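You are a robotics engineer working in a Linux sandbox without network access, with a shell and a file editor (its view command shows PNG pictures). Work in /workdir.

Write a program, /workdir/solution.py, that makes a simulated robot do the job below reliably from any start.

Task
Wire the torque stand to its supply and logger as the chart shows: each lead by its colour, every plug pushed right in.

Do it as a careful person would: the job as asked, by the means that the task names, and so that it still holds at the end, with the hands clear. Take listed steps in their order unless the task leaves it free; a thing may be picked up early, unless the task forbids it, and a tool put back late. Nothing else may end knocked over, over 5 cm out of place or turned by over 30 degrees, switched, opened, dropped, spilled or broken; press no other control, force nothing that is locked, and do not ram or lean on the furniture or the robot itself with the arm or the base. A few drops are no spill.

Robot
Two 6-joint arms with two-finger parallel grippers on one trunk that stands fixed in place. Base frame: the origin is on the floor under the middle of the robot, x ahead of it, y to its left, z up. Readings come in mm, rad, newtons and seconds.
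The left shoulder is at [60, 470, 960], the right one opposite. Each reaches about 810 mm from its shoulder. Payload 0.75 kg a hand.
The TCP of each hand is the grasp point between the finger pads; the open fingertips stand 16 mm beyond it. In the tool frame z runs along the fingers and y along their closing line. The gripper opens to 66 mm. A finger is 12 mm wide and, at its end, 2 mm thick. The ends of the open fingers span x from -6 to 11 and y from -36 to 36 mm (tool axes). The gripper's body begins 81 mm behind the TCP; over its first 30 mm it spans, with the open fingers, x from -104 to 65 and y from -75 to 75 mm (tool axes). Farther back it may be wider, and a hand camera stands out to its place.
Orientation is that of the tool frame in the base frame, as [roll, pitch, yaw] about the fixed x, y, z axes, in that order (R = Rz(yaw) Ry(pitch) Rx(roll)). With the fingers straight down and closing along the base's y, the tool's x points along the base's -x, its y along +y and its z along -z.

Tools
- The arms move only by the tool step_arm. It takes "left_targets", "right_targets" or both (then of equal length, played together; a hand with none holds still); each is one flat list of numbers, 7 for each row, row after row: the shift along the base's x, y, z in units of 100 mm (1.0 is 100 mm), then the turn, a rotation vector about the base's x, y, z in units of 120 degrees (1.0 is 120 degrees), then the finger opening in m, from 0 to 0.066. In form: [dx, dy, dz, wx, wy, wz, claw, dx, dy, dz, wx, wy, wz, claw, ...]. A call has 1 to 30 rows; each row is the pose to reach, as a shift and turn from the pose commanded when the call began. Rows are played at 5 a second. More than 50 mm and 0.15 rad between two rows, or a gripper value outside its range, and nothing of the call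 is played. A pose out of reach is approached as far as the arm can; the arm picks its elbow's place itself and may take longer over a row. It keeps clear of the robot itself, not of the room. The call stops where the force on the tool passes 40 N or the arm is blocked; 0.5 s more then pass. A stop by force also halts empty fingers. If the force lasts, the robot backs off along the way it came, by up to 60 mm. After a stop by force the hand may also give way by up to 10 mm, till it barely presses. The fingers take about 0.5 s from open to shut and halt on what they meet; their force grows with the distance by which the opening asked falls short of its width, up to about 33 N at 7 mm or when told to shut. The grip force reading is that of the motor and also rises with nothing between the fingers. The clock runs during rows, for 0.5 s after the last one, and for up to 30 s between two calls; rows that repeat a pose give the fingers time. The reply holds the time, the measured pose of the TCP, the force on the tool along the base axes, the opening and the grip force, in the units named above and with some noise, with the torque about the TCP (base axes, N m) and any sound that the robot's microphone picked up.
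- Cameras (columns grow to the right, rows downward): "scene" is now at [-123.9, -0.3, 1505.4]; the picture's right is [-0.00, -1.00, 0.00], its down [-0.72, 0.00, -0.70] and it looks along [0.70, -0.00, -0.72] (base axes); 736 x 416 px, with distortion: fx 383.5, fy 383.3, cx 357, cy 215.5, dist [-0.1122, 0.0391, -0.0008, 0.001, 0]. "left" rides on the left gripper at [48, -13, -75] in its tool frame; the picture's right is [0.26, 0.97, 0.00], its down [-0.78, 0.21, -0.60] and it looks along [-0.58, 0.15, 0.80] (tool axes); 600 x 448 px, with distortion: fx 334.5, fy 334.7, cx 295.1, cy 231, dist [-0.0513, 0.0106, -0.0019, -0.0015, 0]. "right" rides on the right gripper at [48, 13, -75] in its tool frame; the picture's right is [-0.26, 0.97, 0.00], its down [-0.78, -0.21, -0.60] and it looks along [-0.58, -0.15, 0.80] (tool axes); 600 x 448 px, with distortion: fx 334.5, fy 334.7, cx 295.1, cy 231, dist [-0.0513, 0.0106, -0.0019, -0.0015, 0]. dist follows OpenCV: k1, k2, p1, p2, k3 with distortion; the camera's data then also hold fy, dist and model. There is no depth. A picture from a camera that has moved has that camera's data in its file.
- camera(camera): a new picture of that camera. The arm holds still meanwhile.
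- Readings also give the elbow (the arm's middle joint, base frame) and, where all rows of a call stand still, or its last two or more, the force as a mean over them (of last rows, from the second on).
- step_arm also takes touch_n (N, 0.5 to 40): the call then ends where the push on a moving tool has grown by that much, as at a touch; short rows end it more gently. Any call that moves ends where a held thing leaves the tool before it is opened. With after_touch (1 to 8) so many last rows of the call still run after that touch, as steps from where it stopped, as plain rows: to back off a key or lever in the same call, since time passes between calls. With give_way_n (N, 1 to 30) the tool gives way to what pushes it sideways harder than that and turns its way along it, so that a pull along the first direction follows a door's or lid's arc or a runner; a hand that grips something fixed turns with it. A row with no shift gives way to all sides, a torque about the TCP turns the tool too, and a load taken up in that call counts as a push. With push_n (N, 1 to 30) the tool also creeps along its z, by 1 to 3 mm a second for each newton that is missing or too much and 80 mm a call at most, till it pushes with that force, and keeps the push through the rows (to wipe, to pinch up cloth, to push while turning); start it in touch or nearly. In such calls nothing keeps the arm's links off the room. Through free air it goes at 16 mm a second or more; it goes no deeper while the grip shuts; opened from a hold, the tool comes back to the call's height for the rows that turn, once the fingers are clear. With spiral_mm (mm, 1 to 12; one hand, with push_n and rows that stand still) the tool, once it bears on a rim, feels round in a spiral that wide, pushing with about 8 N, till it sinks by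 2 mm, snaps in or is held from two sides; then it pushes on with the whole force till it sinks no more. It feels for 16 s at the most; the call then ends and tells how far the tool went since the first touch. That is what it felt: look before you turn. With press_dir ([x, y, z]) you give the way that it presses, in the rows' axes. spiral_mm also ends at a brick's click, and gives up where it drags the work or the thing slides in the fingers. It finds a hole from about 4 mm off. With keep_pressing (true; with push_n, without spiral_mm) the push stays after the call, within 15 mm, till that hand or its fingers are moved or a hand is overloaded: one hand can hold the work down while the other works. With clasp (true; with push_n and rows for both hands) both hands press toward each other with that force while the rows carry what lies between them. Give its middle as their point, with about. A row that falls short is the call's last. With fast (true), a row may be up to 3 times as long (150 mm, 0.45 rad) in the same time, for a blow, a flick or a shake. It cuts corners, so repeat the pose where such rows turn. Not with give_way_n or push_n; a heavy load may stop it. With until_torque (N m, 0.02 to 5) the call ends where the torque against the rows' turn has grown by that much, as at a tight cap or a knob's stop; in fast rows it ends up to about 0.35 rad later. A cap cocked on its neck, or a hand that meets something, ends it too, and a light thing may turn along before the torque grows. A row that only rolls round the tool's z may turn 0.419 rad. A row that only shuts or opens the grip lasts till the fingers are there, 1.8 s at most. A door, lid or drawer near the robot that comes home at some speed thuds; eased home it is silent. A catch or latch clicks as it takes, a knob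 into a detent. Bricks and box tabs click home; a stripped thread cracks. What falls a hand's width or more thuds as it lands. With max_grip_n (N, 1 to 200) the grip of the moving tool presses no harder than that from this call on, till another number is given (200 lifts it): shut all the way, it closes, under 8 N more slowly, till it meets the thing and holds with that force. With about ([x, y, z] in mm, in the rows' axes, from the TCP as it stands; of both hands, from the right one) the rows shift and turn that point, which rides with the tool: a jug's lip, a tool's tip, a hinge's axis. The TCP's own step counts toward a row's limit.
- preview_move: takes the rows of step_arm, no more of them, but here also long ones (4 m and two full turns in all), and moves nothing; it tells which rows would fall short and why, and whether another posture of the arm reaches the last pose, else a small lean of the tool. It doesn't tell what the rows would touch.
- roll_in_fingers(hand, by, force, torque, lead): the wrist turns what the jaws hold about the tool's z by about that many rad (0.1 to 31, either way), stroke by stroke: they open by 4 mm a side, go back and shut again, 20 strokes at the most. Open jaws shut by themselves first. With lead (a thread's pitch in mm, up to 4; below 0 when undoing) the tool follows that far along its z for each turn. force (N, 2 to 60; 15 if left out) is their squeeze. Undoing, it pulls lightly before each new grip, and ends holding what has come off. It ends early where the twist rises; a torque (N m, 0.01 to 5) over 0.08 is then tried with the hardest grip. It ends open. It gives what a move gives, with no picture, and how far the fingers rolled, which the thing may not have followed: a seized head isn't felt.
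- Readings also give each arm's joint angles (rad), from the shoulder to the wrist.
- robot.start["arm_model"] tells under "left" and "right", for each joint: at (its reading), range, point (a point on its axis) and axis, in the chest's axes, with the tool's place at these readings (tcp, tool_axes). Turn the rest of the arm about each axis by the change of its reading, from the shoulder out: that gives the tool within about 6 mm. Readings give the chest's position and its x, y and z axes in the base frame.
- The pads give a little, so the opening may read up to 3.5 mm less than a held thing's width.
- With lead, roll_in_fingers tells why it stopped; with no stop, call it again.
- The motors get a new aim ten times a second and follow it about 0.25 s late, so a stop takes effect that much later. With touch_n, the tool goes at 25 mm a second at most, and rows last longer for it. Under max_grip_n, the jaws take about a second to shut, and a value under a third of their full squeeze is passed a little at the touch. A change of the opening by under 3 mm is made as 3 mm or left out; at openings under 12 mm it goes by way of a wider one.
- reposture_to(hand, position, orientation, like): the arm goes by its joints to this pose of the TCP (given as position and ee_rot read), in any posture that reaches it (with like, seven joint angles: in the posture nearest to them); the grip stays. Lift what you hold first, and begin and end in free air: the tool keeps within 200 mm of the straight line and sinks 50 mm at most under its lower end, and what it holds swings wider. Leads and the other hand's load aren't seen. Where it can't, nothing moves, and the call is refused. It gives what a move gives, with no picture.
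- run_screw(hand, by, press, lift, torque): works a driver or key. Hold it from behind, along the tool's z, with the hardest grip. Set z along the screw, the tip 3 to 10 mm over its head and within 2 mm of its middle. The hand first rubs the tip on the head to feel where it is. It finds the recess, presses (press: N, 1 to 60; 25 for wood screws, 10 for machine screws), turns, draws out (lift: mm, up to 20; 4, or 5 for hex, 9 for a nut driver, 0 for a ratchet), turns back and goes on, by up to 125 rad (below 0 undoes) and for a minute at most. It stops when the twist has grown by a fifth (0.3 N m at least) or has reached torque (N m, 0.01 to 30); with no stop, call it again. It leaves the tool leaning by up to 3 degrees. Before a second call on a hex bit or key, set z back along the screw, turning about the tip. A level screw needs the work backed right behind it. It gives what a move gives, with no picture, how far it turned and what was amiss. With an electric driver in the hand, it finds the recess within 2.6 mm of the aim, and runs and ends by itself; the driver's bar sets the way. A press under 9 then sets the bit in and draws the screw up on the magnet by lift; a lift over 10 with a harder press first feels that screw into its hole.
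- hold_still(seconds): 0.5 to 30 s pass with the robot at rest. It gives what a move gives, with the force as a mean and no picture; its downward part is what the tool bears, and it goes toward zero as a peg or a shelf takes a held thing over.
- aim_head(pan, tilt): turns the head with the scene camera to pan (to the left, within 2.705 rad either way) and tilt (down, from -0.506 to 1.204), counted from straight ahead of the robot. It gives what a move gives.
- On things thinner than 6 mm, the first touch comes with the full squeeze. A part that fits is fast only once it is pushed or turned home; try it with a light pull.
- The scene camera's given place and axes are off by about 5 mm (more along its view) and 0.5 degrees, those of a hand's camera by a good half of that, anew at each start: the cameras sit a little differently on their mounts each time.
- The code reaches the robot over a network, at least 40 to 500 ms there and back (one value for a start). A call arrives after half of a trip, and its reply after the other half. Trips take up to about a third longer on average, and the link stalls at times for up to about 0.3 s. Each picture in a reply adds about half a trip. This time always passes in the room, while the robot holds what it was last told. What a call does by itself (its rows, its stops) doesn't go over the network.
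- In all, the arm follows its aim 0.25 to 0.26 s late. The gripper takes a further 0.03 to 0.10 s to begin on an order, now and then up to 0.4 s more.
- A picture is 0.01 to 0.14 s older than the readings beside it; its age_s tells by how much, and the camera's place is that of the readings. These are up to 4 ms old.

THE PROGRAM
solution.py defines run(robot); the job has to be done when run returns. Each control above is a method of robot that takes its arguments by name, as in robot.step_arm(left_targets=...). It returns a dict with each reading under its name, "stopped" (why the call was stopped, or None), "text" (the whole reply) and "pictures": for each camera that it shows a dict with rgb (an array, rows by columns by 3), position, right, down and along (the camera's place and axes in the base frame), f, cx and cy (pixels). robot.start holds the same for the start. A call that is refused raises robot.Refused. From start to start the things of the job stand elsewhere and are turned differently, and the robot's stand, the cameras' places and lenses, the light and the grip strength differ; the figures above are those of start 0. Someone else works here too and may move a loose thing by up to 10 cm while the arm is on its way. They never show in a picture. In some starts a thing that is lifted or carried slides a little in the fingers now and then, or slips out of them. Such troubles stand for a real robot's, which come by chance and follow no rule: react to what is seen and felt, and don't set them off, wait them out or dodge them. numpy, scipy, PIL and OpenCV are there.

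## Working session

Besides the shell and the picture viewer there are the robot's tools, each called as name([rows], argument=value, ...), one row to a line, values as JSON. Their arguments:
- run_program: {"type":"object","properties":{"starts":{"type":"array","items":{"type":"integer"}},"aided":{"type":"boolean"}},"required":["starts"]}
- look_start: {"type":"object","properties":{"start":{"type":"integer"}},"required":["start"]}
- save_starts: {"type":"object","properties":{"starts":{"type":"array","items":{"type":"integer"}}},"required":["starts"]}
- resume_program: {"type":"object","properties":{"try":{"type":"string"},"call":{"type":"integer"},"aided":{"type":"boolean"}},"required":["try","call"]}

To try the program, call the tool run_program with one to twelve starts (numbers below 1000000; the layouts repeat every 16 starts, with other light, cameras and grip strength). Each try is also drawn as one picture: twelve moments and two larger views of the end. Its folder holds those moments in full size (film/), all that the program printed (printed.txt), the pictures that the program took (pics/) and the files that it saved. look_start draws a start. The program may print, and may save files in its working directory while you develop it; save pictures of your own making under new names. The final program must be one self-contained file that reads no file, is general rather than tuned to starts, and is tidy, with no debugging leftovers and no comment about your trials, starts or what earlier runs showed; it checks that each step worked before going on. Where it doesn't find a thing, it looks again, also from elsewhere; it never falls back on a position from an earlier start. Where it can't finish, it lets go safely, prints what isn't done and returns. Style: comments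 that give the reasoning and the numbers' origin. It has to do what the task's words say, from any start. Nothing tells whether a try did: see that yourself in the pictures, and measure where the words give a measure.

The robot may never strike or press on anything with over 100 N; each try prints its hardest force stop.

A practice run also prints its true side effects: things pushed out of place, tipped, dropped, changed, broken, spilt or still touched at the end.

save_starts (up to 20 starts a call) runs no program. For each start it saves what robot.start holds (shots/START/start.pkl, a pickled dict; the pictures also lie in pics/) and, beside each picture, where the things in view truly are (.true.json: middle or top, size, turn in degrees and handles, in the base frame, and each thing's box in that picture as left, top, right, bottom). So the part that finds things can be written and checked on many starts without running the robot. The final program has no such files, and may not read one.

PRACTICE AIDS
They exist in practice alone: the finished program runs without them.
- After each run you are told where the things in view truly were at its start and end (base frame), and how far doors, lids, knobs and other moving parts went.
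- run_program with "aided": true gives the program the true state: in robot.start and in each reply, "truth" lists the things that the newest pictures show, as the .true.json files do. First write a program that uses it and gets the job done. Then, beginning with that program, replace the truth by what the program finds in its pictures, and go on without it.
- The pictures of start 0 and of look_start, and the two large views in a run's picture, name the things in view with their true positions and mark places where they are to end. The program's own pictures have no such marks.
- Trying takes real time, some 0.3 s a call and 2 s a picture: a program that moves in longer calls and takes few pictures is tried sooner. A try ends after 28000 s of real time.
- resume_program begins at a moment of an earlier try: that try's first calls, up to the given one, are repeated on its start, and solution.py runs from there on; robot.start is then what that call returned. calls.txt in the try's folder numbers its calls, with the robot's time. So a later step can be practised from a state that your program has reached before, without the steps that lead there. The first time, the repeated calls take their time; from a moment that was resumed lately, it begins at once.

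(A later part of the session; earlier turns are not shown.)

View /workdir/tmp/a.png

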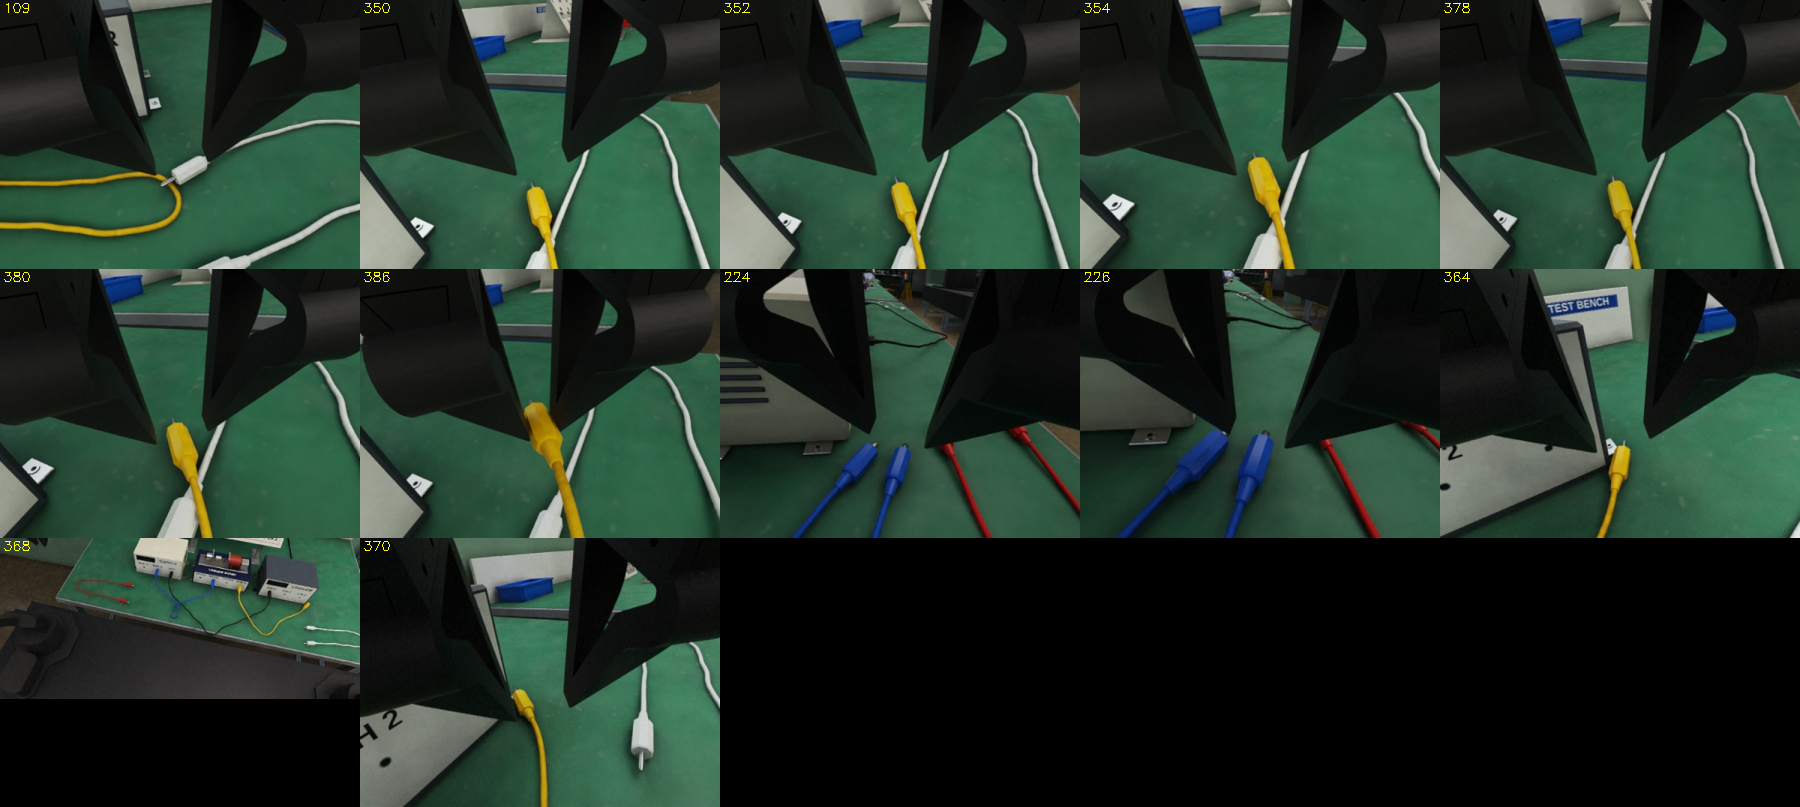

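```bash
cd /workdir; wc -l src/*; cat src/10_head.py src/90_job.py
```

```text
   65 src/10_head.py
  185 src/20_geom.py
  165 src/30_arm.py
  114 src/40_boxes.py
   92 src/45_clear.py
   97 src/50_calib.py
  310 src/70_plugs.py
   63 src/75_cords.py
  103 src/80_plan.py
  335 src/85_hand.py
  330 src/90_job.py
 1859 total
"""Wire the torque stand to its supply and logger.

The arms' readings are degrees off, and a socket is less than a millimetre wider than its pin. So the
program first calibrates both arms on the lettering of the three panels, and then steers every grasp
and every insertion by what the hand's camera sees. Lengths are in mm, angles in rad, forces in N.
"""
from collections import namedtuple
from functools import partial
from itertools import product

import cv2
import numpy as np
from scipy.optimize import least_squares
from scipy.sparse.csgraph import dijkstra
from scipy.spatial import cKDTree
from scipy.spatial.transform import Rotation

# ---------------------------------------------------------------- the things of the job

BENCH_HEIGHT = 740.0        # nominal; the calibration measures it
BENCH_FRONT = 215.0         # from its front edge to the panels
BENCH_SIDE = 645.0          # from either side edge to the stand's middle
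SOCKET_HEIGHT = 42.0        # above the bench

# A box's frame stands on the bench under the middle of its panel: x into the box, y left, z up.
# `place` is how far left of the stand it is. `marks` are the centroids of its sockets and letters as
# (right, up from the sockets), surveyed from close pictures to about 0.1 mm.
Box = namedtuple("Box", "name place half_width height marks")
BOXES = (
    Box("SUPPLY", 260.0, 100.0, 113.0, np.array([
        (-60.0, 0.0), (0.0, 0.0), (60.0, 0.0), (-75.53, 20.06), (-64.89, 19.69), (-55.32, 21.39),
        (-43.21, 19.51), (-15.47, 20.07), (-4.85, 19.7), (4.73, 21.41), (16.86, 19.87), (52.01, 20.04),
        (60.61, 19.99), (68.47, 19.96), (14.24, 52.21), (26.92, 51.9), (62.07, 50.74)])),
    Box("STAND", 0.0, 113.0, 75.0, np.array([
        (-81.0, 0.0), (-27.0, 0.0), (27.0, 0.0), (81.0, 0.0), (-97.08, 20.18), (-88.1, 20.1),
        (-80.28, 21.21), (-72.78, 20.09), (-64.55, 20.39), (-43.74, 20.07), (-35.26, 20.38), (-26.77, 19.77),
        (-18.92, 20.07), (-10.88, 20.08), (7.81, 22.02), (14.96, 21.02), (22.62, 21.3), (30.99, 20.33),
        (38.66, 20.74), (45.58, 21.0), (64.41, 20.05), (72.05, 20.9), (79.93, 20.08), (88.08, 20.09),
        (96.93, 20.12)])),
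    Box("LOGGER", -260.0, 100.0, 113.0, np.array([
        (-60.0, 0.0), (0.0, 0.0), (60.0, 0.0), (-72.05, 20.08), (-60.92, 20.08), (-47.5, 19.57),
        (-12.0, 20.1), (-0.81, 20.09), (12.61, 19.92), (48.07, 20.1), (59.27, 20.1), (73.08, 20.03),
        (7.71, 50.76), (22.37, 52.33), (36.39, 52.16), (50.73, 52.15), (63.59, 52.31), (76.94, 52.79)])),
)
BOX_DEPTH = 150.0

# Each socket as its box and its number among that box's marks.
SOCKETS = {
    "SUPPLY OUT 1": (0, 0), "SUPPLY OUT 2": (0, 1), "SUPPLY MON": (0, 2),
    "STAND MOTOR": (1, 0), "STAND BRAKE": (1, 1), "STAND TORQUE": (1, 2), "STAND SPEED": (1, 3),
    "LOGGER CH 1": (2, 0), "LOGGER CH 2": (2, 1), "LOGGER CH 3": (2, 2),
}

CHART = {
    "red": ("SUPPLY OUT 1", "STAND MOTOR"),
    "blue": ("SUPPLY OUT 2", "STAND BRAKE"),
    "black": ("SUPPLY MON", "LOGGER CH 1"),
    "yellow": ("STAND SPEED", "LOGGER CH 2"),
    "white": ("STAND TORQUE", "LOGGER CH 3"),
}


class Trouble(Exception):
    """A step did not work out; the job goes on from a fresh look."""



# ---------------------------------------------------------------- the job

CORD_REACH = {colour: 520.0 if colour == "black" else 380.0 for colour in CHART}     # the cords' lengths less 60 mm
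HEAD_POSES = ((0.0, 0.85), (0.25, 1.0), (-0.25, 1.0), (0.0, 0.7))                     # pan and tilt
ORDER = ("black", "blue", "yellow", "red", "white")     # from the middle outward, so that each cord lies on the earlier ones
# The end to begin with. From a lane near the panels it's the far one, or the cord would come down on its own second plug.
FIRST_SOCKETS = ("STAND BRAKE", "STAND SPEED", "SUPPLY OUT 1", "LOGGER CH 3")
PATIENCE = 8                # steps in a row on one lead; two or three are usual
MOST_STEPS = 60


class LoosePlug:
    """A plug that the head sees, with what the hands have learnt of it while it lay there."""

    def __init__(self, colour, seen):
        self.colour, self.seen, self.pose = colour, seen, seen
        self.doubt = 0.0            # that it is a plug at all
        self.setbacks = 0


class Job:
    def __init__(self, robot):
        self.robot = robot
        self.arms = [Arm(robot, hand) for hand in ("left", "right")]
        self.room = None
        self.head_error = Pose()
        self.known = []                             # every LoosePlug so far
        self.steps = dict.fromkeys(CHART, 0)        # spent on wiring each lead
        self.layings = dict.fromkeys(LANES, 0)      # spent on laying it aside
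        self.snapped = set()                        # the sockets that were heard to take their plug
        self.done = set()                           # those of them whose plug was right in at the last look
        self.pinched = []                           # where cords were drawn at

    def head_view(self, pan, tilt):
        self.robot.aim_head(pan=pan, tilt=tilt)
        view = View(self.robot.camera(camera="scene")["pictures"]["scene"])
        view.pose = view.pose @ self.head_error
        return view

    def prepare(self):
        """Find the boxes, and calibrate the arms and then the head on them."""
        for arm in self.arms:
            arm.move([arm.parking], learn=0.0)
            arm.settle_command()
        for pan, tilt in HEAD_POSES:
            view = self.head_view(pan, tilt)
            row = find_row(view)
            if row is not None:
                break
        else:
            raise Trouble("the boxes were not found")
        calibration = Calibration(self.arms, row)
        self.room = calibration.room
        for arm in self.arms:
            good = calibrate(arm, calibration)
            park(arm, self.room)
            note(arm.hand, 'views', good, max(m.std() for m in calibration.misfits(calibration.values)))  #DEV
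            if good < 5:
                raise Trouble(f"the {arm.hand} camera did not make out the panels")
        self.head_error = view.pose.inverse() @ self.room.row @ row.inverse() @ view.pose

    # ---- what there is to do

    def open_sockets(self, colour):
        return [name for name in CHART[colour] if name not in self.room.filled]

    def anchors(self, colour):
        """Where the cord leaves those of a lead's plugs that are in."""
        return [self.room.socket(name)(-PLUG_LENGTH * X) for name in CHART[colour] if name in self.room.filled]

    def loose_plugs(self, view, colour):
        """As many plugs of a colour as are still out, the likeliest of those that the head sees."""
        found = []
        for seen in plugs_from_head(view, colour, self.room):
            same = [plug for plug in self.known if plug.colour == colour and abs(wrap(plug.seen.yaw - seen.pose.yaw)) < 0.3
                    and norm(body_middle(plug.seen) - body_middle(seen.pose)) < 7]
            if not same:
                self.known.append(LoosePlug(colour, seen.pose))
            plug = (same or self.known)[-1]
            found.append((seen.score - plug.doubt, plug))
        found.sort(key=lambda pair: -pair[0])
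        return [plug for trust, plug in found[:len(self.open_sockets(colour))] if trust > 0.5]

    def tasks(self, colour, plugs):
        """Which plug goes to which socket. Seen from behind, the left plug takes the left socket, or the cord would loop."""
        sockets = sorted(self.open_sockets(colour), key=lambda name: self.room.socket(name).p[1])
        if len(plugs) < 2:
            return list(product(plugs, sockets))
        left = plugs[0].pose.R[:, 1] + plugs[1].pose.R[:, 1]
        return list(zip(sorted(plugs, key=lambda plug: plug.pose.p @ left), sockets))

    def plugging_grasps(self, arm, colour, name):
        fitting = {grasp.tilt: roll_to_plug(arm, grasp.load, colour, name, self.room) is not None
                   for grasp in PLUGGING_GRASPS if not grasp.roll and not grasp.skew}
        return [grasp for grasp in PLUGGING_GRASPS if fitting[grasp.tilt]]

    def way(self, plug, name):
        """The cost and the arm of the best way to get on with a plug, or None. If need be, it is only shifted at first."""
        for shifting in (False, True):
            ways = []
            for arm in self.arms:
                grasps = SHIFTING_GRASPS if shifting else self.plugging_grasps(arm, plug.colour, name)
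                grasp = best_grasp(arm, plug.pose, grasps, self.room)
                if grasp:
                    ways.append((shifting + grasp.cost + norm(self.room.socket(name).p - arm.chain.points[1]) / 1000, arm))
            if ways:
                return min(ways, key=lambda way: way[0])
        return None

    def options(self, colour, view):
        """All that could be done next for a lead, each as its cost and a function that does it."""
        plugs = self.loose_plugs(view, colour)
        for plug, name in self.tasks(colour, plugs):
            way = self.way(plug, name)
            front = -self.room.row.inverse()(body_middle(plug.pose))[0]
            note(' ', colour, self.room.row.inverse()(body_middle(plug.pose))[:2], '%.0f' % np.degrees(plug.pose.yaw), name, way and '%.2f %s' % (way[0], way[1].hand), plug.setbacks)  #DEV
            if way:
                # A plug at the bench's edge could be swept off.
                cost = 0.3 * way[0] + 2 * plug.setbacks - ramp(front, BENCH_FRONT - 40, BENCH_FRONT - 10)
                yield cost - 0.5 * (name in FIRST_SOCKETS), partial(self.handle, way[1], plug, name, view)
            if not way or plug.setbacks > 1:
                yield 4.5, partial(self.fetch, colour, view, plug, plugs)
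        if len(plugs) < len(self.open_sockets(colour)):
            yield 5.0, partial(self.fetch, colour, view, None, plugs)

    def is_in_the_way(self, colour, first, view):
        """Whether a wholly loose lead should be laid aside before the lead `first` is wired."""
        side = np.sign(LANES[colour].p[1])
        if colour == first or self.anchors(colour) or self.layings[colour] >= 4 or (first in LANES and LANES[first].p[1] * side < 0):
            return False
        outward = [self.room.row.inverse()(plug.pose.p)[1] * side for plug in self.loose_plugs(view, colour)]
        return min(outward, default=0) < 300 or not self.layings[colour]

    def next_step(self, view):
        first = min(filter(self.open_sockets, ORDER), key=lambda colour: self.steps[colour] // PATIENCE)
        for colour in LANES:
            if self.is_in_the_way(colour, first, view):
                return partial(self.clear_away, colour, view)
        self.steps[first] += 1
        return min(self.options(first, view), key=lambda option: option[0])[1]

    # ---- doing it

    def seen_cord(self, colour, view):
        """A lead's places and steps as the head sees them, and for each place a price in mm if it was pinched before."""
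        places, steps = cord_from_head(view, colour, self.room.row)
        return places, steps, sum(60.0 * (np.linalg.norm(places - place, axis=1) < 25) for place in self.pinched)

    def nearest_first(self, place):
        return sorted(self.arms, key=lambda arm: norm(place - arm.chain.points[1]))

    def clear_away(self, colour, view):
        """Lay a lead in its lane. If there is no hold near its bend, draw it toward the middle of the free strip first."""
        room = self.room
        self.layings[colour] += 1
        places, steps, tried = self.seen_cord(colour, view)
        ends = [plug.pose.p for plug in self.loose_plugs(view, colour)] or [places[steps.getnnz(1).argmax()]]
        from_ends = along_cord(places, steps, *ends)
        from_bend = np.abs(from_ends - HALF_LEAD)
        bend = places[from_bend < from_bend.min() + 20].mean(0)
        heading = bend - places[from_ends >= 0].mean(0)
        lead = flat_pose(*bend[:2], room.bench, np.arctan2(heading[1], heading[0]))
        inward = room.row.R[:, 0] * np.sign(-BENCH_FRONT / 2 - room.row.inverse()(bend)[0])
        for i in np.argsort(from_bend + tried / 3)[:np.sum(from_ends > 70):5]:
            spot = spot_among(places, places[i], 14, room.row.R[:, 0], room.bench)
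            route = laying_route(lead, room.row @ LANES[colour]) if from_bend[i] < 50 else drawing_route(inward * (
                30 + 0.6 * from_bend[i]))
            for arm in self.nearest_first(places[i]):
                # The head's picture may be some millimetres off.
                if all(cord_grip(arm, spot.shifted(-error * inward), route, room) for error in (5, 0)):
                    note('== lay', colour, arm.hand, room.row.inverse()(places[i]), from_ends[i], np.degrees(spot.yaw), np.degrees(lead.yaw), len(route))  #DEV
                    self.pinched.append(places[i])
                    return move_cord(arm, colour, spot, route, room)
        raise Trouble(f"no hold on the {colour} cord")

    def resting_place(self, arm, colour, name, view):
        """The grip's pose for laying the held plug on bare mat, where it can be taken for its socket."""
        room, here = self.room, arm.grip() @ arm.load
        takers = [(other, self.plugging_grasps(other, colour, name)[:3]) for other in self.arms]
        spots = [room.row @ flat_pose(x, y, BODY_WIDTH / 2, yaw) @ Pose((GRIP_AT, 0, 0))
                 for x in (-75, -100, -125) for y in range(-350, 351, 25) for yaw in np.arange(-5, 7) * np.pi / 6]
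        around = np.c_[grid(np.arange(-36, 10, 4), np.arange(-20, 21, 4)), np.full(132, -4)]
        busy = clutter(view, np.array([spot(around) for spot in spots]))
        # The cord is stiff: drawn along it follows, but pushed back it shoves its loop about.
        costs = [15 * share + norm(spot.p - here.p) / 400 + abs(wrap(spot.yaw - here.yaw)) / 4
                 + max(0, (here.p - spot.p) @ here.R[:, 0]) / 100 + norm(spot.p - room.socket(name).p) / 600
                 for spot, share in zip(spots, busy)]
        for i in np.argsort(costs):
            if all(norm(spots[i].p - anchor) < CORD_REACH[colour] for anchor in self.anchors(colour)):
                grip = spots[i].shifted(Z) @ arm.load.inverse()
                # The cord may turn the plug a little once it is let go.
                if can_take(arm, grip, room) and any(
                        all(best_grasp(other, spots[i] @ flat_pose(0, 0, 0, more), grasps, room) for more in (-0.2, 0.2))
                        for other, grasps in takers):
                    note('rest at', room.row.inverse()(spots[i].p), np.degrees(spots[i].yaw), busy[i])  #DEV
                    return grip
        raise Trouble(f"no place to lay the {colour} plug")

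    def handle(self, arm, plug, name, bench_view):
        """Take a plug to its socket, or else to a place from where that can be done."""
        colour, room = plug.colour, self.room
        note('==', colour, arm.hand, name, room.row.inverse()(body_middle(plug.pose)), np.degrees(plug.pose.yaw))  #DEV
        plug.setbacks += 1
        view, grasp = inspect(arm, plug, self.plugging_grasps(arm, colour, name) + SHIFTING_GRASPS, room)
        pick(arm, colour, plug.pose, grasp, view, room)
        checkpoint(self, 'held')  #DEV
        roll = roll_to_plug(arm, arm.load, colour, name, room)
        if roll is not None:
            try:
                Insertion(arm, colour, name, roll, room).run()
                room.filled[name] = colour
                let_go(arm)
                return self.check(arm, name)
            except Trouble as trouble:
                if not holds(arm):
                    raise
                print(f"{trouble}; laying it down again")
        put_down(arm, self.resting_place(arm, colour, name, bench_view), room)

    def check(self, arm, name):
        """Make sure by ear and eye that a plug is right in, and push it again if not. One that is gone counts as loose."""
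        colour, room = self.room.filled[name], self.room
        self.done.discard(name)
        for pushes_left in (2, 1, 0):
            if "snap" in arm.sounds:
                self.snapped.add(name)
            arm.sounds = ""
            gap = seat_gap(arm.look(), colour, name, room)
            if gap is None:
                del room.filled[name]
                self.snapped.discard(name)
                raise Trouble(f"the {colour} plug has come out of {name}")
            # A socket's catch begins over 4 mm before the end. A seated plug sags, which can read as 3 mm.
            if name in self.snapped and gap < 3.5:
                return self.done.add(name)
            if pushes_left:
                press_from_behind(arm, colour, name, gap, room)
        raise Trouble(f"the {colour} plug doesn't go right into {name}")

    def review(self, name):
        """Go and check a plug once more, as work on its neighbours may have pulled at it."""
        colour, load = self.room.filled[name], PLUGGING_GRASPS[0].load
        for arm in self.nearest_first(self.room.socket(name).p):
            roll = roll_to_plug(arm, load, colour, name, self.room)
            if roll is not None:
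                self.park(other for other in self.arms if other is not arm)
                grip = pin_at(self.room.socket(name), PINS[colour][0], colour, roll) @ load.inverse()
                travel(arm, arm.joints_for(grip @ Pose((0, 0, -40))), self.room, 3)
                return self.check(arm, name)

    def fetch(self, colour, view, plug, seen):
        """Draw a plug that is hidden or hemmed in out into the open by its cord."""
        room = self.room
        if plug:
            plug.doubt += 0.15      # a true plug will be somewhere else afterward
        places, steps, tried = self.seen_cord(colour, view)
        ends = self.anchors(colour) + [other.pose.p for other in seen if other is not plug]
        from_other = along_cord(places, steps, ends[0] if ends else places[steps.getnnz(1).argmax()])
        from_lost = along_cord(places, steps, plug.pose.p if plug else places[from_other.argmax()])
        headings = np.array([turn(Z * yaw)[:, 0] for yaw in np.arange(12) * np.pi / 6])
        for i in np.argsort(from_lost + tried)[::6]:
            here, near = places[i], np.linalg.norm(places - places[i], axis=1) < 14
            if from_lost[i] < (PLUG_LENGTH + 8 if plug else 10) or any(norm(here - end) < 80 for end in self.anchors(colour)):
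                continue
            direction = (from_lost[near] - from_lost[near].mean()) @ (places[near] - here)
            spot = cord_spot(here, -direction, room.bench)
            # Away from the lost end and toward the middle of the free strip, but no farther than a plugged end allows.
            goals = here + 85 * headings
            merit = -headings @ spot.R[:, 0] - ramp(np.abs(room.row.inverse()(goals)[:, 0] + 130), 30, 80) * 2
            merit -= sum(2 * (np.linalg.norm(goals - end, axis=1) > max(from_other[i], norm(here - end)))
                         for end in self.anchors(colour))
            for k in np.argsort(-merit)[:np.sum(merit > 0.2)]:
                for arm in self.nearest_first(here):
                    if cord_grip(arm, spot, drawing_route(goals[k] - here), room):
                        note('== fetch', colour, arm.hand, room.row.inverse()(here), from_lost[i], room.row.inverse()(goals[k]))  #DEV
                        self.pinched.append(here)
                        return move_cord(arm, colour, spot, drawing_route(goals[k] - here), room)
        raise Trouble(f"no hold on the {colour} cord")

    def park(self, arms):
        """Empty the hands and take them out of the way. What is still held is first lowered to the bench."""
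        for arm in arms:
            for _ in range(3):
                try:
                    if arm.load is not None and holds(arm):
                        above = (arm.grip() @ arm.load)(-GRIP_AT * X)[2] - self.room.bench - BODY_WIDTH / 2
                        arm.feel(arm.grip().shifted(-Z * above))
                    if arm.claw < WIDE:
                        let_go(arm)
                    if np.abs(arm.q - arm.parking).max() > 0.1:
                        park(arm, self.room)
                    break
                except Trouble as trouble:
                    print(f"{trouble}; trying again")
                    arm.load = None

    def attempt(self, step):
        try:
            step()
        except Trouble as trouble:
            print(f"{trouble}; looking again")
            return False
        return True

    def work(self):
        failures = reviews = 0
        for _ in range(MOST_STEPS):
            checkpoint(self, 'loop')  #DEV
            if len(self.room.filled) < len(SOCKETS):
                view = self.head_view(*HEAD_POSES[failures % len(HEAD_POSES)])
                failures = 0 if self.attempt(self.next_step(view)) else failures + 1
            else:
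                reviews += 1
                if all([self.attempt(partial(self.review, name)) for name in SOCKETS]) or reviews == 3:
                    break
            self.park(self.arms)
        self.park(self.arms)


def run(robot):
    job = Job(robot)
    try:
        job.prepare()
        job.work()
    except (Trouble, robot.Refused) as trouble:
        print(trouble)
    missing = [name for name in SOCKETS if name not in job.done]
    print("not wired: " + ", ".join(missing) if missing else "all five leads are wired")
```

```bash
cd /workdir; cat src/85_hand.py
```

```text
# ---------------------------------------------------------------- taking and laying down a plug

HELD_WIDTH = 11.8           # what the opening reads on a plug's body, the pads giving a little


def holds(arm):
    return arm.claw == SHUT and abs(arm.width - HELD_WIDTH) < 1.5


def covering(view, colour, plug, length):
    """The colours of the other cords that lie on the first `length` mm of a plug."""
    spots = [(x, side * (2.5 if x > -BODY_LENGTH else 1.2), 4.0 if x > -BODY_LENGTH else 1.0)
             for x in np.arange(-length, 0, 1.5) for side in (-1, 0, 1)]
    rgb, mat = np.nan_to_num(view.sample(view.project(plug(spots)))), mat_brightness(view)
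    foreign = likeness(rgb, colour, mat) < 0.3
    # Only what is far darker than the mat counts as black here, as the fingers shade the plug.
    return [other for other in CHART
            if np.sum(foreign & (likeness(rgb, other, mat / 2 if other == "black" else mat) > 0.7)) >= 6]


def landing(view, arm, colour, plug, grasp, room):
    """How far along a plug from the grip the fingers can come down without meeting a cord.

    One picture doesn't tell how high a cord is, so all of the fingers' last 32 mm of way has to look free.
    """
    own = [plug(piece) for piece in plug_pieces(colour)] + fingers_in(view)
    swept = np.array(list(product((-5, 0, 5), (-14, -11, -8, -4, 0, 4, 8, 11, 14), np.arange(-32, 0, 5))))
    offsets = np.array([0, 6, -6, 12, -12, 18, -18, 24, -24, 30, -30])
    busy = clutter(view, np.array([grasp.on(plug @ Pose(offset * X))(swept) for offset in offsets]), own)
    note('landing', busy)  #DEV
    # Coming from the pin's side shoves a cord to the rear, where it does no harm.
    order = offsets[np.argsort(busy + 0.0006 * np.abs(offsets) + 0.02 * (offsets < 0))]
    return next((offset for offset in order if can_take(arm, grasp.on(plug @ Pose(offset * X)), room)), 0)


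def sight_load(arm, colour):
    """Look how the plug sits in the fingers. Gives the picture."""
    if not holds(arm):
        raise Trouble(f"the {colour} plug is not between the fingers")
    view = arm.look()
    grip = arm.grip(view.q)
    before = grip @ arm.load
    # The outline tells distance and pitch badly, so both stay as they were unless the plug has clearly slid.
    fit = fit_plug(view, colour, before, [2.5, 1.5, 2.5, 0.03, 0.01, 0.02], held=True, keep_range=True)
    moved = norm((body_middle(fit.pose) - body_middle(before)) @ grip.R[:, ::2])
    first = fit  #DEV
    if moved > 2 or fit.share < (0.3 if colour == "black" else 0.55):
        slid = max((fit_plug(view, colour, before @ Pose((slide - GRIP_AT, 0, 0), turn(Y * pitch)) @ Pose(GRIP_AT * X),
                             [2.5, 1.5, 0.6, 0.03, 0.1, 0.02], held=True)
                    for slide, pitch in product((0, -4, 4, -8, 8), (0, 0.2, -0.2, 0.4, -0.4))), key=lambda fit: fit.share)
        note('slid?', fit.share, slid.share, (before.inverse() @ slid.pose).p, np.degrees(turn_vector(before.R.T @ slid.pose.R)))  #DEV
        if slid.share > fit.share + 0.12:
            fit = slid
    d = before.inverse() @ fit.pose; note('load', d.p, np.degrees(turn_vector(d.R)), fit.share, 'SLID' * (fit is not first), arm.width)  #DEV
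    if fit.share > 0.25:
        arm.load = grip.inverse() @ fit.pose
    return view


def hover_over(arm, grip, room):
    hover = grip @ Pose((0, 0, -HOVER))
    travel(arm, arm.joints_for(hover), room, 3, 40 if norm(hover.p - arm.grip().p) < 50 else 60)
    return arm.look()


def inspect(arm, plug, grasps, room):
    """Hover over a loose plug and correct its pose. Gives the picture and the best of the grasps."""
    arm.claw = WIDE
    for _ in range(3):
        grasp = best_grasp(arm, plug.pose, grasps, room)
        if grasp is None:
            raise Trouble(f"the {arm.hand} hand can't get at the {plug.colour} plug")
        view = hover_over(arm, grasp.on(plug.pose), room)
        found = plug_from_hand(view, plug.colour, body_middle(plug.pose), 30, room.bench)
        if found is None:
            plug.doubt += 0.3
            raise Trouble(f"no {plug.colour} plug where one was seen")
        change, plug.pose = plug.pose.inverse() @ found, found
        note('hover', change.p, np.degrees(change.yaw), tuple(grasp))  #DEV
        if norm(change.p) < 15 and abs(change.yaw) < 0.25 and can_take(arm, grasp.on(found), room):
            return view, grasp
    raise Trouble(f"the {plug.colour} plug doesn't keep its place")


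def pick(arm, colour, plug, grasp, view, room):
    """Take up the plug that the hand hovers over."""
    offset = landing(view, arm, colour, plug, grasp, room)
    arm.slide(grasp.on(plug @ Pose(offset * X)) @ Pose((0, 0, -24)))
    view = arm.look()
    fit = fit_lying(view, colour, plug, 2)
    note('near', fit.pose.p - plug.p, fit.share, 'z', body_middle(fit.pose)[2] - room.bench, 'offset', offset)  #DEV
    if fit.share < 0.15:
        raise Trouble(f"the {colour} plug has moved")
    plug = lying(fit.pose, view, room.bench)

    # Down beside the plug, and from a landing elsewhere along it, which shoves a crossing cord aside.
    opening = NARROW + 0.01 * abs(grasp.skew)
    arm.set_claw(opening)
    for spot in [plug @ Pose(offset * X), plug][:1 + bool(offset)]:
        if arm.feel(grasp.on(spot, opening * 1000).shifted(2 * Z)) > 5:
            raise Trouble(f"something is in the way beside the {colour} plug")
    arm.slide(grasp.on(plug, opening * 1000), learn=0.0)
    note('down', arm.grip().p - grasp.on(plug, opening * 1000).p, arm.force)  #DEV
    if abs(grasp.roll) > 0.2:
        # A rolled hand can go deeper once its lower finger has come in.
        arm.set_claw(0.016)
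        arm.slide(grasp.on(plug, 16), learn=0.0)
    shut_on(arm, colour, plug, grasp)
    down = arm.grip()
    arm.slide(down @ Pose((0, 0, -45)), learn=0.0)
    view = sight_load(arm, colour)
    note('covering', covering(view, colour, arm.grip(view.q) @ arm.load, 22))  #DEV
    if covering(view, colour, arm.grip(view.q) @ arm.load, 22):
        arm.feel(down)
        let_go(arm)
        raise Trouble(f"a cord came up with the {colour} plug")


def shut_on(arm, colour, plug, grasp):
    arm.set_claw(SHUT)
    note('shut', arm.width)  #DEV
    if not holds(arm):
        raise Trouble(f"the fingers missed the {colour} plug or caught a cord with it")
    arm.load = Pose(arm.grip().inverse()(plug(-GRIP_AT * X)) * [1, 0, 1], grasp.load.R) @ Pose(GRIP_AT * X)


def let_go(arm):
    """Open, and draw the fingers back along themselves."""
    arm.relax()
    arm.set_claw(WIDE)
    arm.load = None
    arm.slide(arm.grip() @ Pose((0, 0, -35)), learn=0.0)


def put_down(arm, grip, room):
    travel(arm, arm.joints_for(grip @ Pose((0, 0, -HOVER))), room, 3)
    arm.slide(grip @ Pose((0, 0, -22)))
    arm.feel(grip)
    let_go(arm)


# ---------------------------------------------------------------- moving a lead by its cord

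# A loose lead gets caught under a cord that is plugged in across it. So the four short leads first go to lanes beyond
# the outermost sockets, each on the side of its own box. A lane is given by the place of the lead's bend in the
# stand's frame and the heading from its plugs to that bend. The inner leads slant back round the boxes' corners,
# which leaves the outer ones 60 mm from the bench's edge.
LANES = {"red": flat_pose(-120, 590, 0, np.pi / 2), "white": flat_pose(-120, -590, 0, -np.pi / 2),
         "blue": flat_pose(85, 600, 0, 1.05), "yellow": flat_pose(85, -600, 0, -1.05)}
HALF_LEAD = 258.0           # along a short lead from a plug's face to the bend in its middle


def laying_route(lead, lane):
    """Up until the lead hangs free, then down along the lane. Going a little farther out than down draws it straight."""
    return [lane @ Pose((-short, 0, up)) @ lead.inverse() for short, up in ((290, 300), (275, 255), (130, 140), (10, 25), (0, 2))]


def drawing_route(pull):
    """Lifted a little on the way, a cord comes over the others and over the bench's edge."""
    return [Pose(part * pull + up * Z) for part, up in ((0.1, 35), (0.5, 50), (1.0, 8))]


def pinch(arm, colour, spot, route, room):
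    """Take a cord where the grip of a plug at `spot` would be. Gives the grip's pose."""
    arm.claw = WIDE
    grip = cord_grip(arm, spot, route, room)
    spot = cord_from_hand(hover_over(arm, grip, room), colour, spot, room.bench)
    first = grip  #DEV
    grip = cord_grip(arm, spot, route, room, like=grip)
    if grip is None:
        raise Trouble(f"the {arm.hand} hand can't get at the {colour} cord")
    arm.claw = SLIT
    arm.slide(grip @ Pose((0, 0, -30)))
    if arm.feel(grip.shifted(2 * Z)) > 5:
        raise Trouble(f"something is in the way beside the {colour} cord")
    arm.slide(grip.shifted(-Z), learn=0.0)          # the fingertips just brush the mat
    arm.set_claw(SHUT)
    note('cord', arm.width, arm.grip().p - grip.p, arm.force, 'moved', grip.p - first.p, np.degrees(turn_vector(grip.R @ first.R.T)), 'z', grip.R[:, 2])  #DEV
    if not 1.5 < arm.width < 4.5:
        raise Trouble(f"the fingers missed the {colour} cord or caught more than it")
    return grip


def move_cord(arm, colour, spot, route, room):
    """Take a cord along a route. One that is plugged in somewhere is moved slowly, and no farther once it is taut."""
    grip = pinch(arm, colour, spot, route, room)
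    if colour in room.filled.values():
        for move in route:
            if arm.feel(move @ grip) > 8:
                break
    else:
        path = arm.line(grip @ Pose((0, 0, -30)))
        for move in route:
            path += arm.line(move @ grip, path[-1])
        arm.move(path)
    let_go(arm)


# ---------------------------------------------------------------- plugging in


def panel_shift(view, name, room, hidden=()):
    """How far the marks round a socket lie from where the calibration has them."""
    box = SOCKETS[name][0]
    local = room.boxes[box].inverse()
    known = panel_points(BOXES[box].marks)
    known = known[np.abs(known[:, 1] - local(room.socket(name).p)[1]) < 45]
    # A mark that the plug covers in part has a false middle.
    for piece in hidden:
        known = known[~inside(view.project(room.boxes[box](known)), view.project(piece), 12)]
    marks = dark_marks(view)
    if not len(marks) or not len(known):
        return np.zeros(3)
    eye, rays = local(view.pose.p), view.rays(marks) @ local.R.T
    seen = eye - rays * (eye[0] / np.maximum(rays[:, :1], 1e-3))
    distance, index = cKDTree(seen).query(known)
    shifts = (seen[index] - known)[distance < 3]
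    note('marks', *shifts[:, 1:])  #DEV
    return room.boxes[box].R @ np.median(shifts, 0) if len(shifts) else np.zeros(3)


class Insertion:
    """A held plug and its socket. Places are the pin tip's, in the socket's frame: depth, left and up."""

    def __init__(self, arm, colour, name, roll, room):
        self.arm, self.colour, self.name, self.roll, self.room = arm, colour, name, roll, room
        self.socket, self.pin = room.socket(name), PINS[colour][0]

    def grip(self, *place):
        return pin_at(self.socket @ Pose(place), 0, self.colour, self.roll) @ self.arm.load.inverse()

    @property
    def tip(self):
        return (self.socket.inverse() @ self.arm.grip() @ self.arm.load)(self.pin * X)

    def press(self, force, aside):
        done = self.arm.press(self.grip(self.tip[0], *aside), self.socket.p, force * self.socket.R[:, 0])
        note('press', force, self.tip, self.arm.force, self.arm.width)  #DEV
        return done and self.arm.width > 3

    def touch(self, aside):
        """Set the pin lightly against the panel. A run-up has all joints moving before it gets there. Gives the depth."""
        for depth, learn in ((-13, 0.15), (-8.5, 0.3), (-4, 0.3), (1.2, 0.0)):
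            self.arm.slide(self.grip(depth, *aside), learn)
            note('step', depth, self.tip, self.arm.force)  #DEV
        for _ in range(4):
            before = self.tip[0]
            if not self.press(7, aside) or self.tip[0] < before + 0.5 or self.tip[0] > 3 > norm(aside):
                break
        return self.tip[0]

    def back_off(self, depth):
        self.arm.relax()
        self.arm.slide(self.arm.grip().shifted((depth - self.tip[0]) * self.socket.R[:, 0]), learn=0.0)

    def line_up(self):
        """Look at plug and socket together, and feel the panel beside the socket."""
        arm, beside = self.arm, (-6.0 * self.arm.side, 0.0)
        arm.slide(self.grip(-18, *beside))
        view = sight_load(arm, self.colour)
        hidden = [(arm.grip(view.q) @ arm.load)(piece) for piece in plug_pieces(self.colour)[:3]]
        self.socket = self.room.socket(self.name).shifted(panel_shift(view, self.name, self.room, hidden))
        # The camera tells the ray to the pin well, but not how far along it the pin is; the touch does.
        error = self.touch(beside) - 0.2
        note('RANGE', error)  #DEV
        ray = arm.load(self.pin * X) - (arm.tips.inverse() @ arm.mount).p
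        arm.load = arm.load.shifted(-ray * error / (ray @ arm.load.R[:, 0]))

    def push_home(self, aside):
        """Push harder step by step, and once more after the socket's snap. Tells whether the pin has gone in."""
        self.arm.sounds, force = "", 8
        for _ in range(12):
            home = "snap" in self.arm.sounds
            # A socket takes up to 25 N and the joints' friction some more, but the robot backs off at a reading of 40.
            force = min(force + 3 * (norm(self.arm.force) < 35), 35)
            went_on = self.press(force, aside)
            depth, off = self.tip[0], norm(self.tip[1:] - aside)
            # On the rim, or once the plug turns or slides in the fingers, more force would gain nothing.
            if home or not went_on or off > 3.5 or depth > self.pin + 1.5 or (force >= 14 and depth < 1.6):
                break
        return "snap" in self.arm.sounds or (depth > self.pin / 2 and off < 3.5)

    def run(self):
        travel(self.arm, self.arm.joints_for(self.grip(-STAND_OFF, 0, 0)), self.room, 3)
        for _ in range(2):
            sight_load(self.arm, self.colour)
            self.line_up()
            # Where the hole may be. Its height is the less sure, and a miss rules out a millimetre round it.
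            places = grid(np.arange(-2, 2.1, 0.25), np.arange(-4, 4.1, 0.25))
            chance = 1 / (1 + (places[:, 0] / 0.7) ** 2 + (places[:, 1] / 1.3) ** 2) ** 2
            covered = np.linalg.norm(places[:, None] - places, axis=2) < 1.0
            for _ in range(5):
                self.back_off(-16)
                aside = places[(covered @ chance).argmax()]
                depth, tried = self.touch(aside), self.tip[1:]
                if depth > 0.5 and self.push_home(tried if depth > 1.5 else aside):
                    return
                note('MISS', aside, tried)  #DEV
                chance *= 0.05 + ramp(np.linalg.norm(places - tried, axis=1), 0.8, 1.6)
                if self.tip[0] > 3 or not holds(self.arm):
                    break
            self.back_off(-32)
        raise Trouble(f"the {self.colour} plug doesn't go into {self.name}")


def press_from_behind(arm, colour, name, gap, room):
    """Push on a plug that stands off its panel. On the cone the fingers bear on the body's back and can't slide."""
    load = Pose(PLUGGING_GRASPS[0].load((BODY_LENGTH + 9 - GRIP_AT) * X), PLUGGING_GRASPS[0].load.R)     # 7 mm of finger, 2 spare
    roll = roll_to_plug(arm, load, colour, name, room) or 0.0
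    plug = pin_at(room.socket(name), PINS[colour][0] - gap, colour, roll)
    grip = plug @ load.inverse()
    arm.slide(grip @ Pose((0, 0, -22)))
    if arm.feel(grip) > 5:
        raise Trouble(f"something is in the way behind the {colour} plug")
    arm.set_claw(SHUT)
    note('behind', arm.width)  #DEV
    arm.load = arm.grip().inverse() @ plug
    if arm.width > 3:
        Insertion(arm, colour, name, roll, room).push_home((0, 0))
    let_go(arm)


def seat_gap(view, colour, name, room):
    """The gap between the panel and the body of the plug in a socket, as far as it shows; None if the socket is empty."""
    home = pin_at(room.socket(name), PINS[colour][0], colour, 0.0)
    fit = max((fit_plug(view, colour, home @ Pose(-gap * X, turn(X * roll)), [2, 0.5, 0.5, 0.2, 0.04, 0.04], reaches=(5, 3, 2, 1.5))
               for gap in (0, 3, 6, 9) for roll in (0.0, 0.4)), key=lambda fit: fit.share)
    gap = -home.inverse()(fit.pose.p)[0]
    note('seat', name, gap, fit.share)  #DEV
    if fit.share > 0.2:
        return max(gap, 0.0)
    hole = view.project(room.socket(name).p)
    return None if any(norm(mark - hole) < 4 for mark in dark_marks(view)) else 0.0
```

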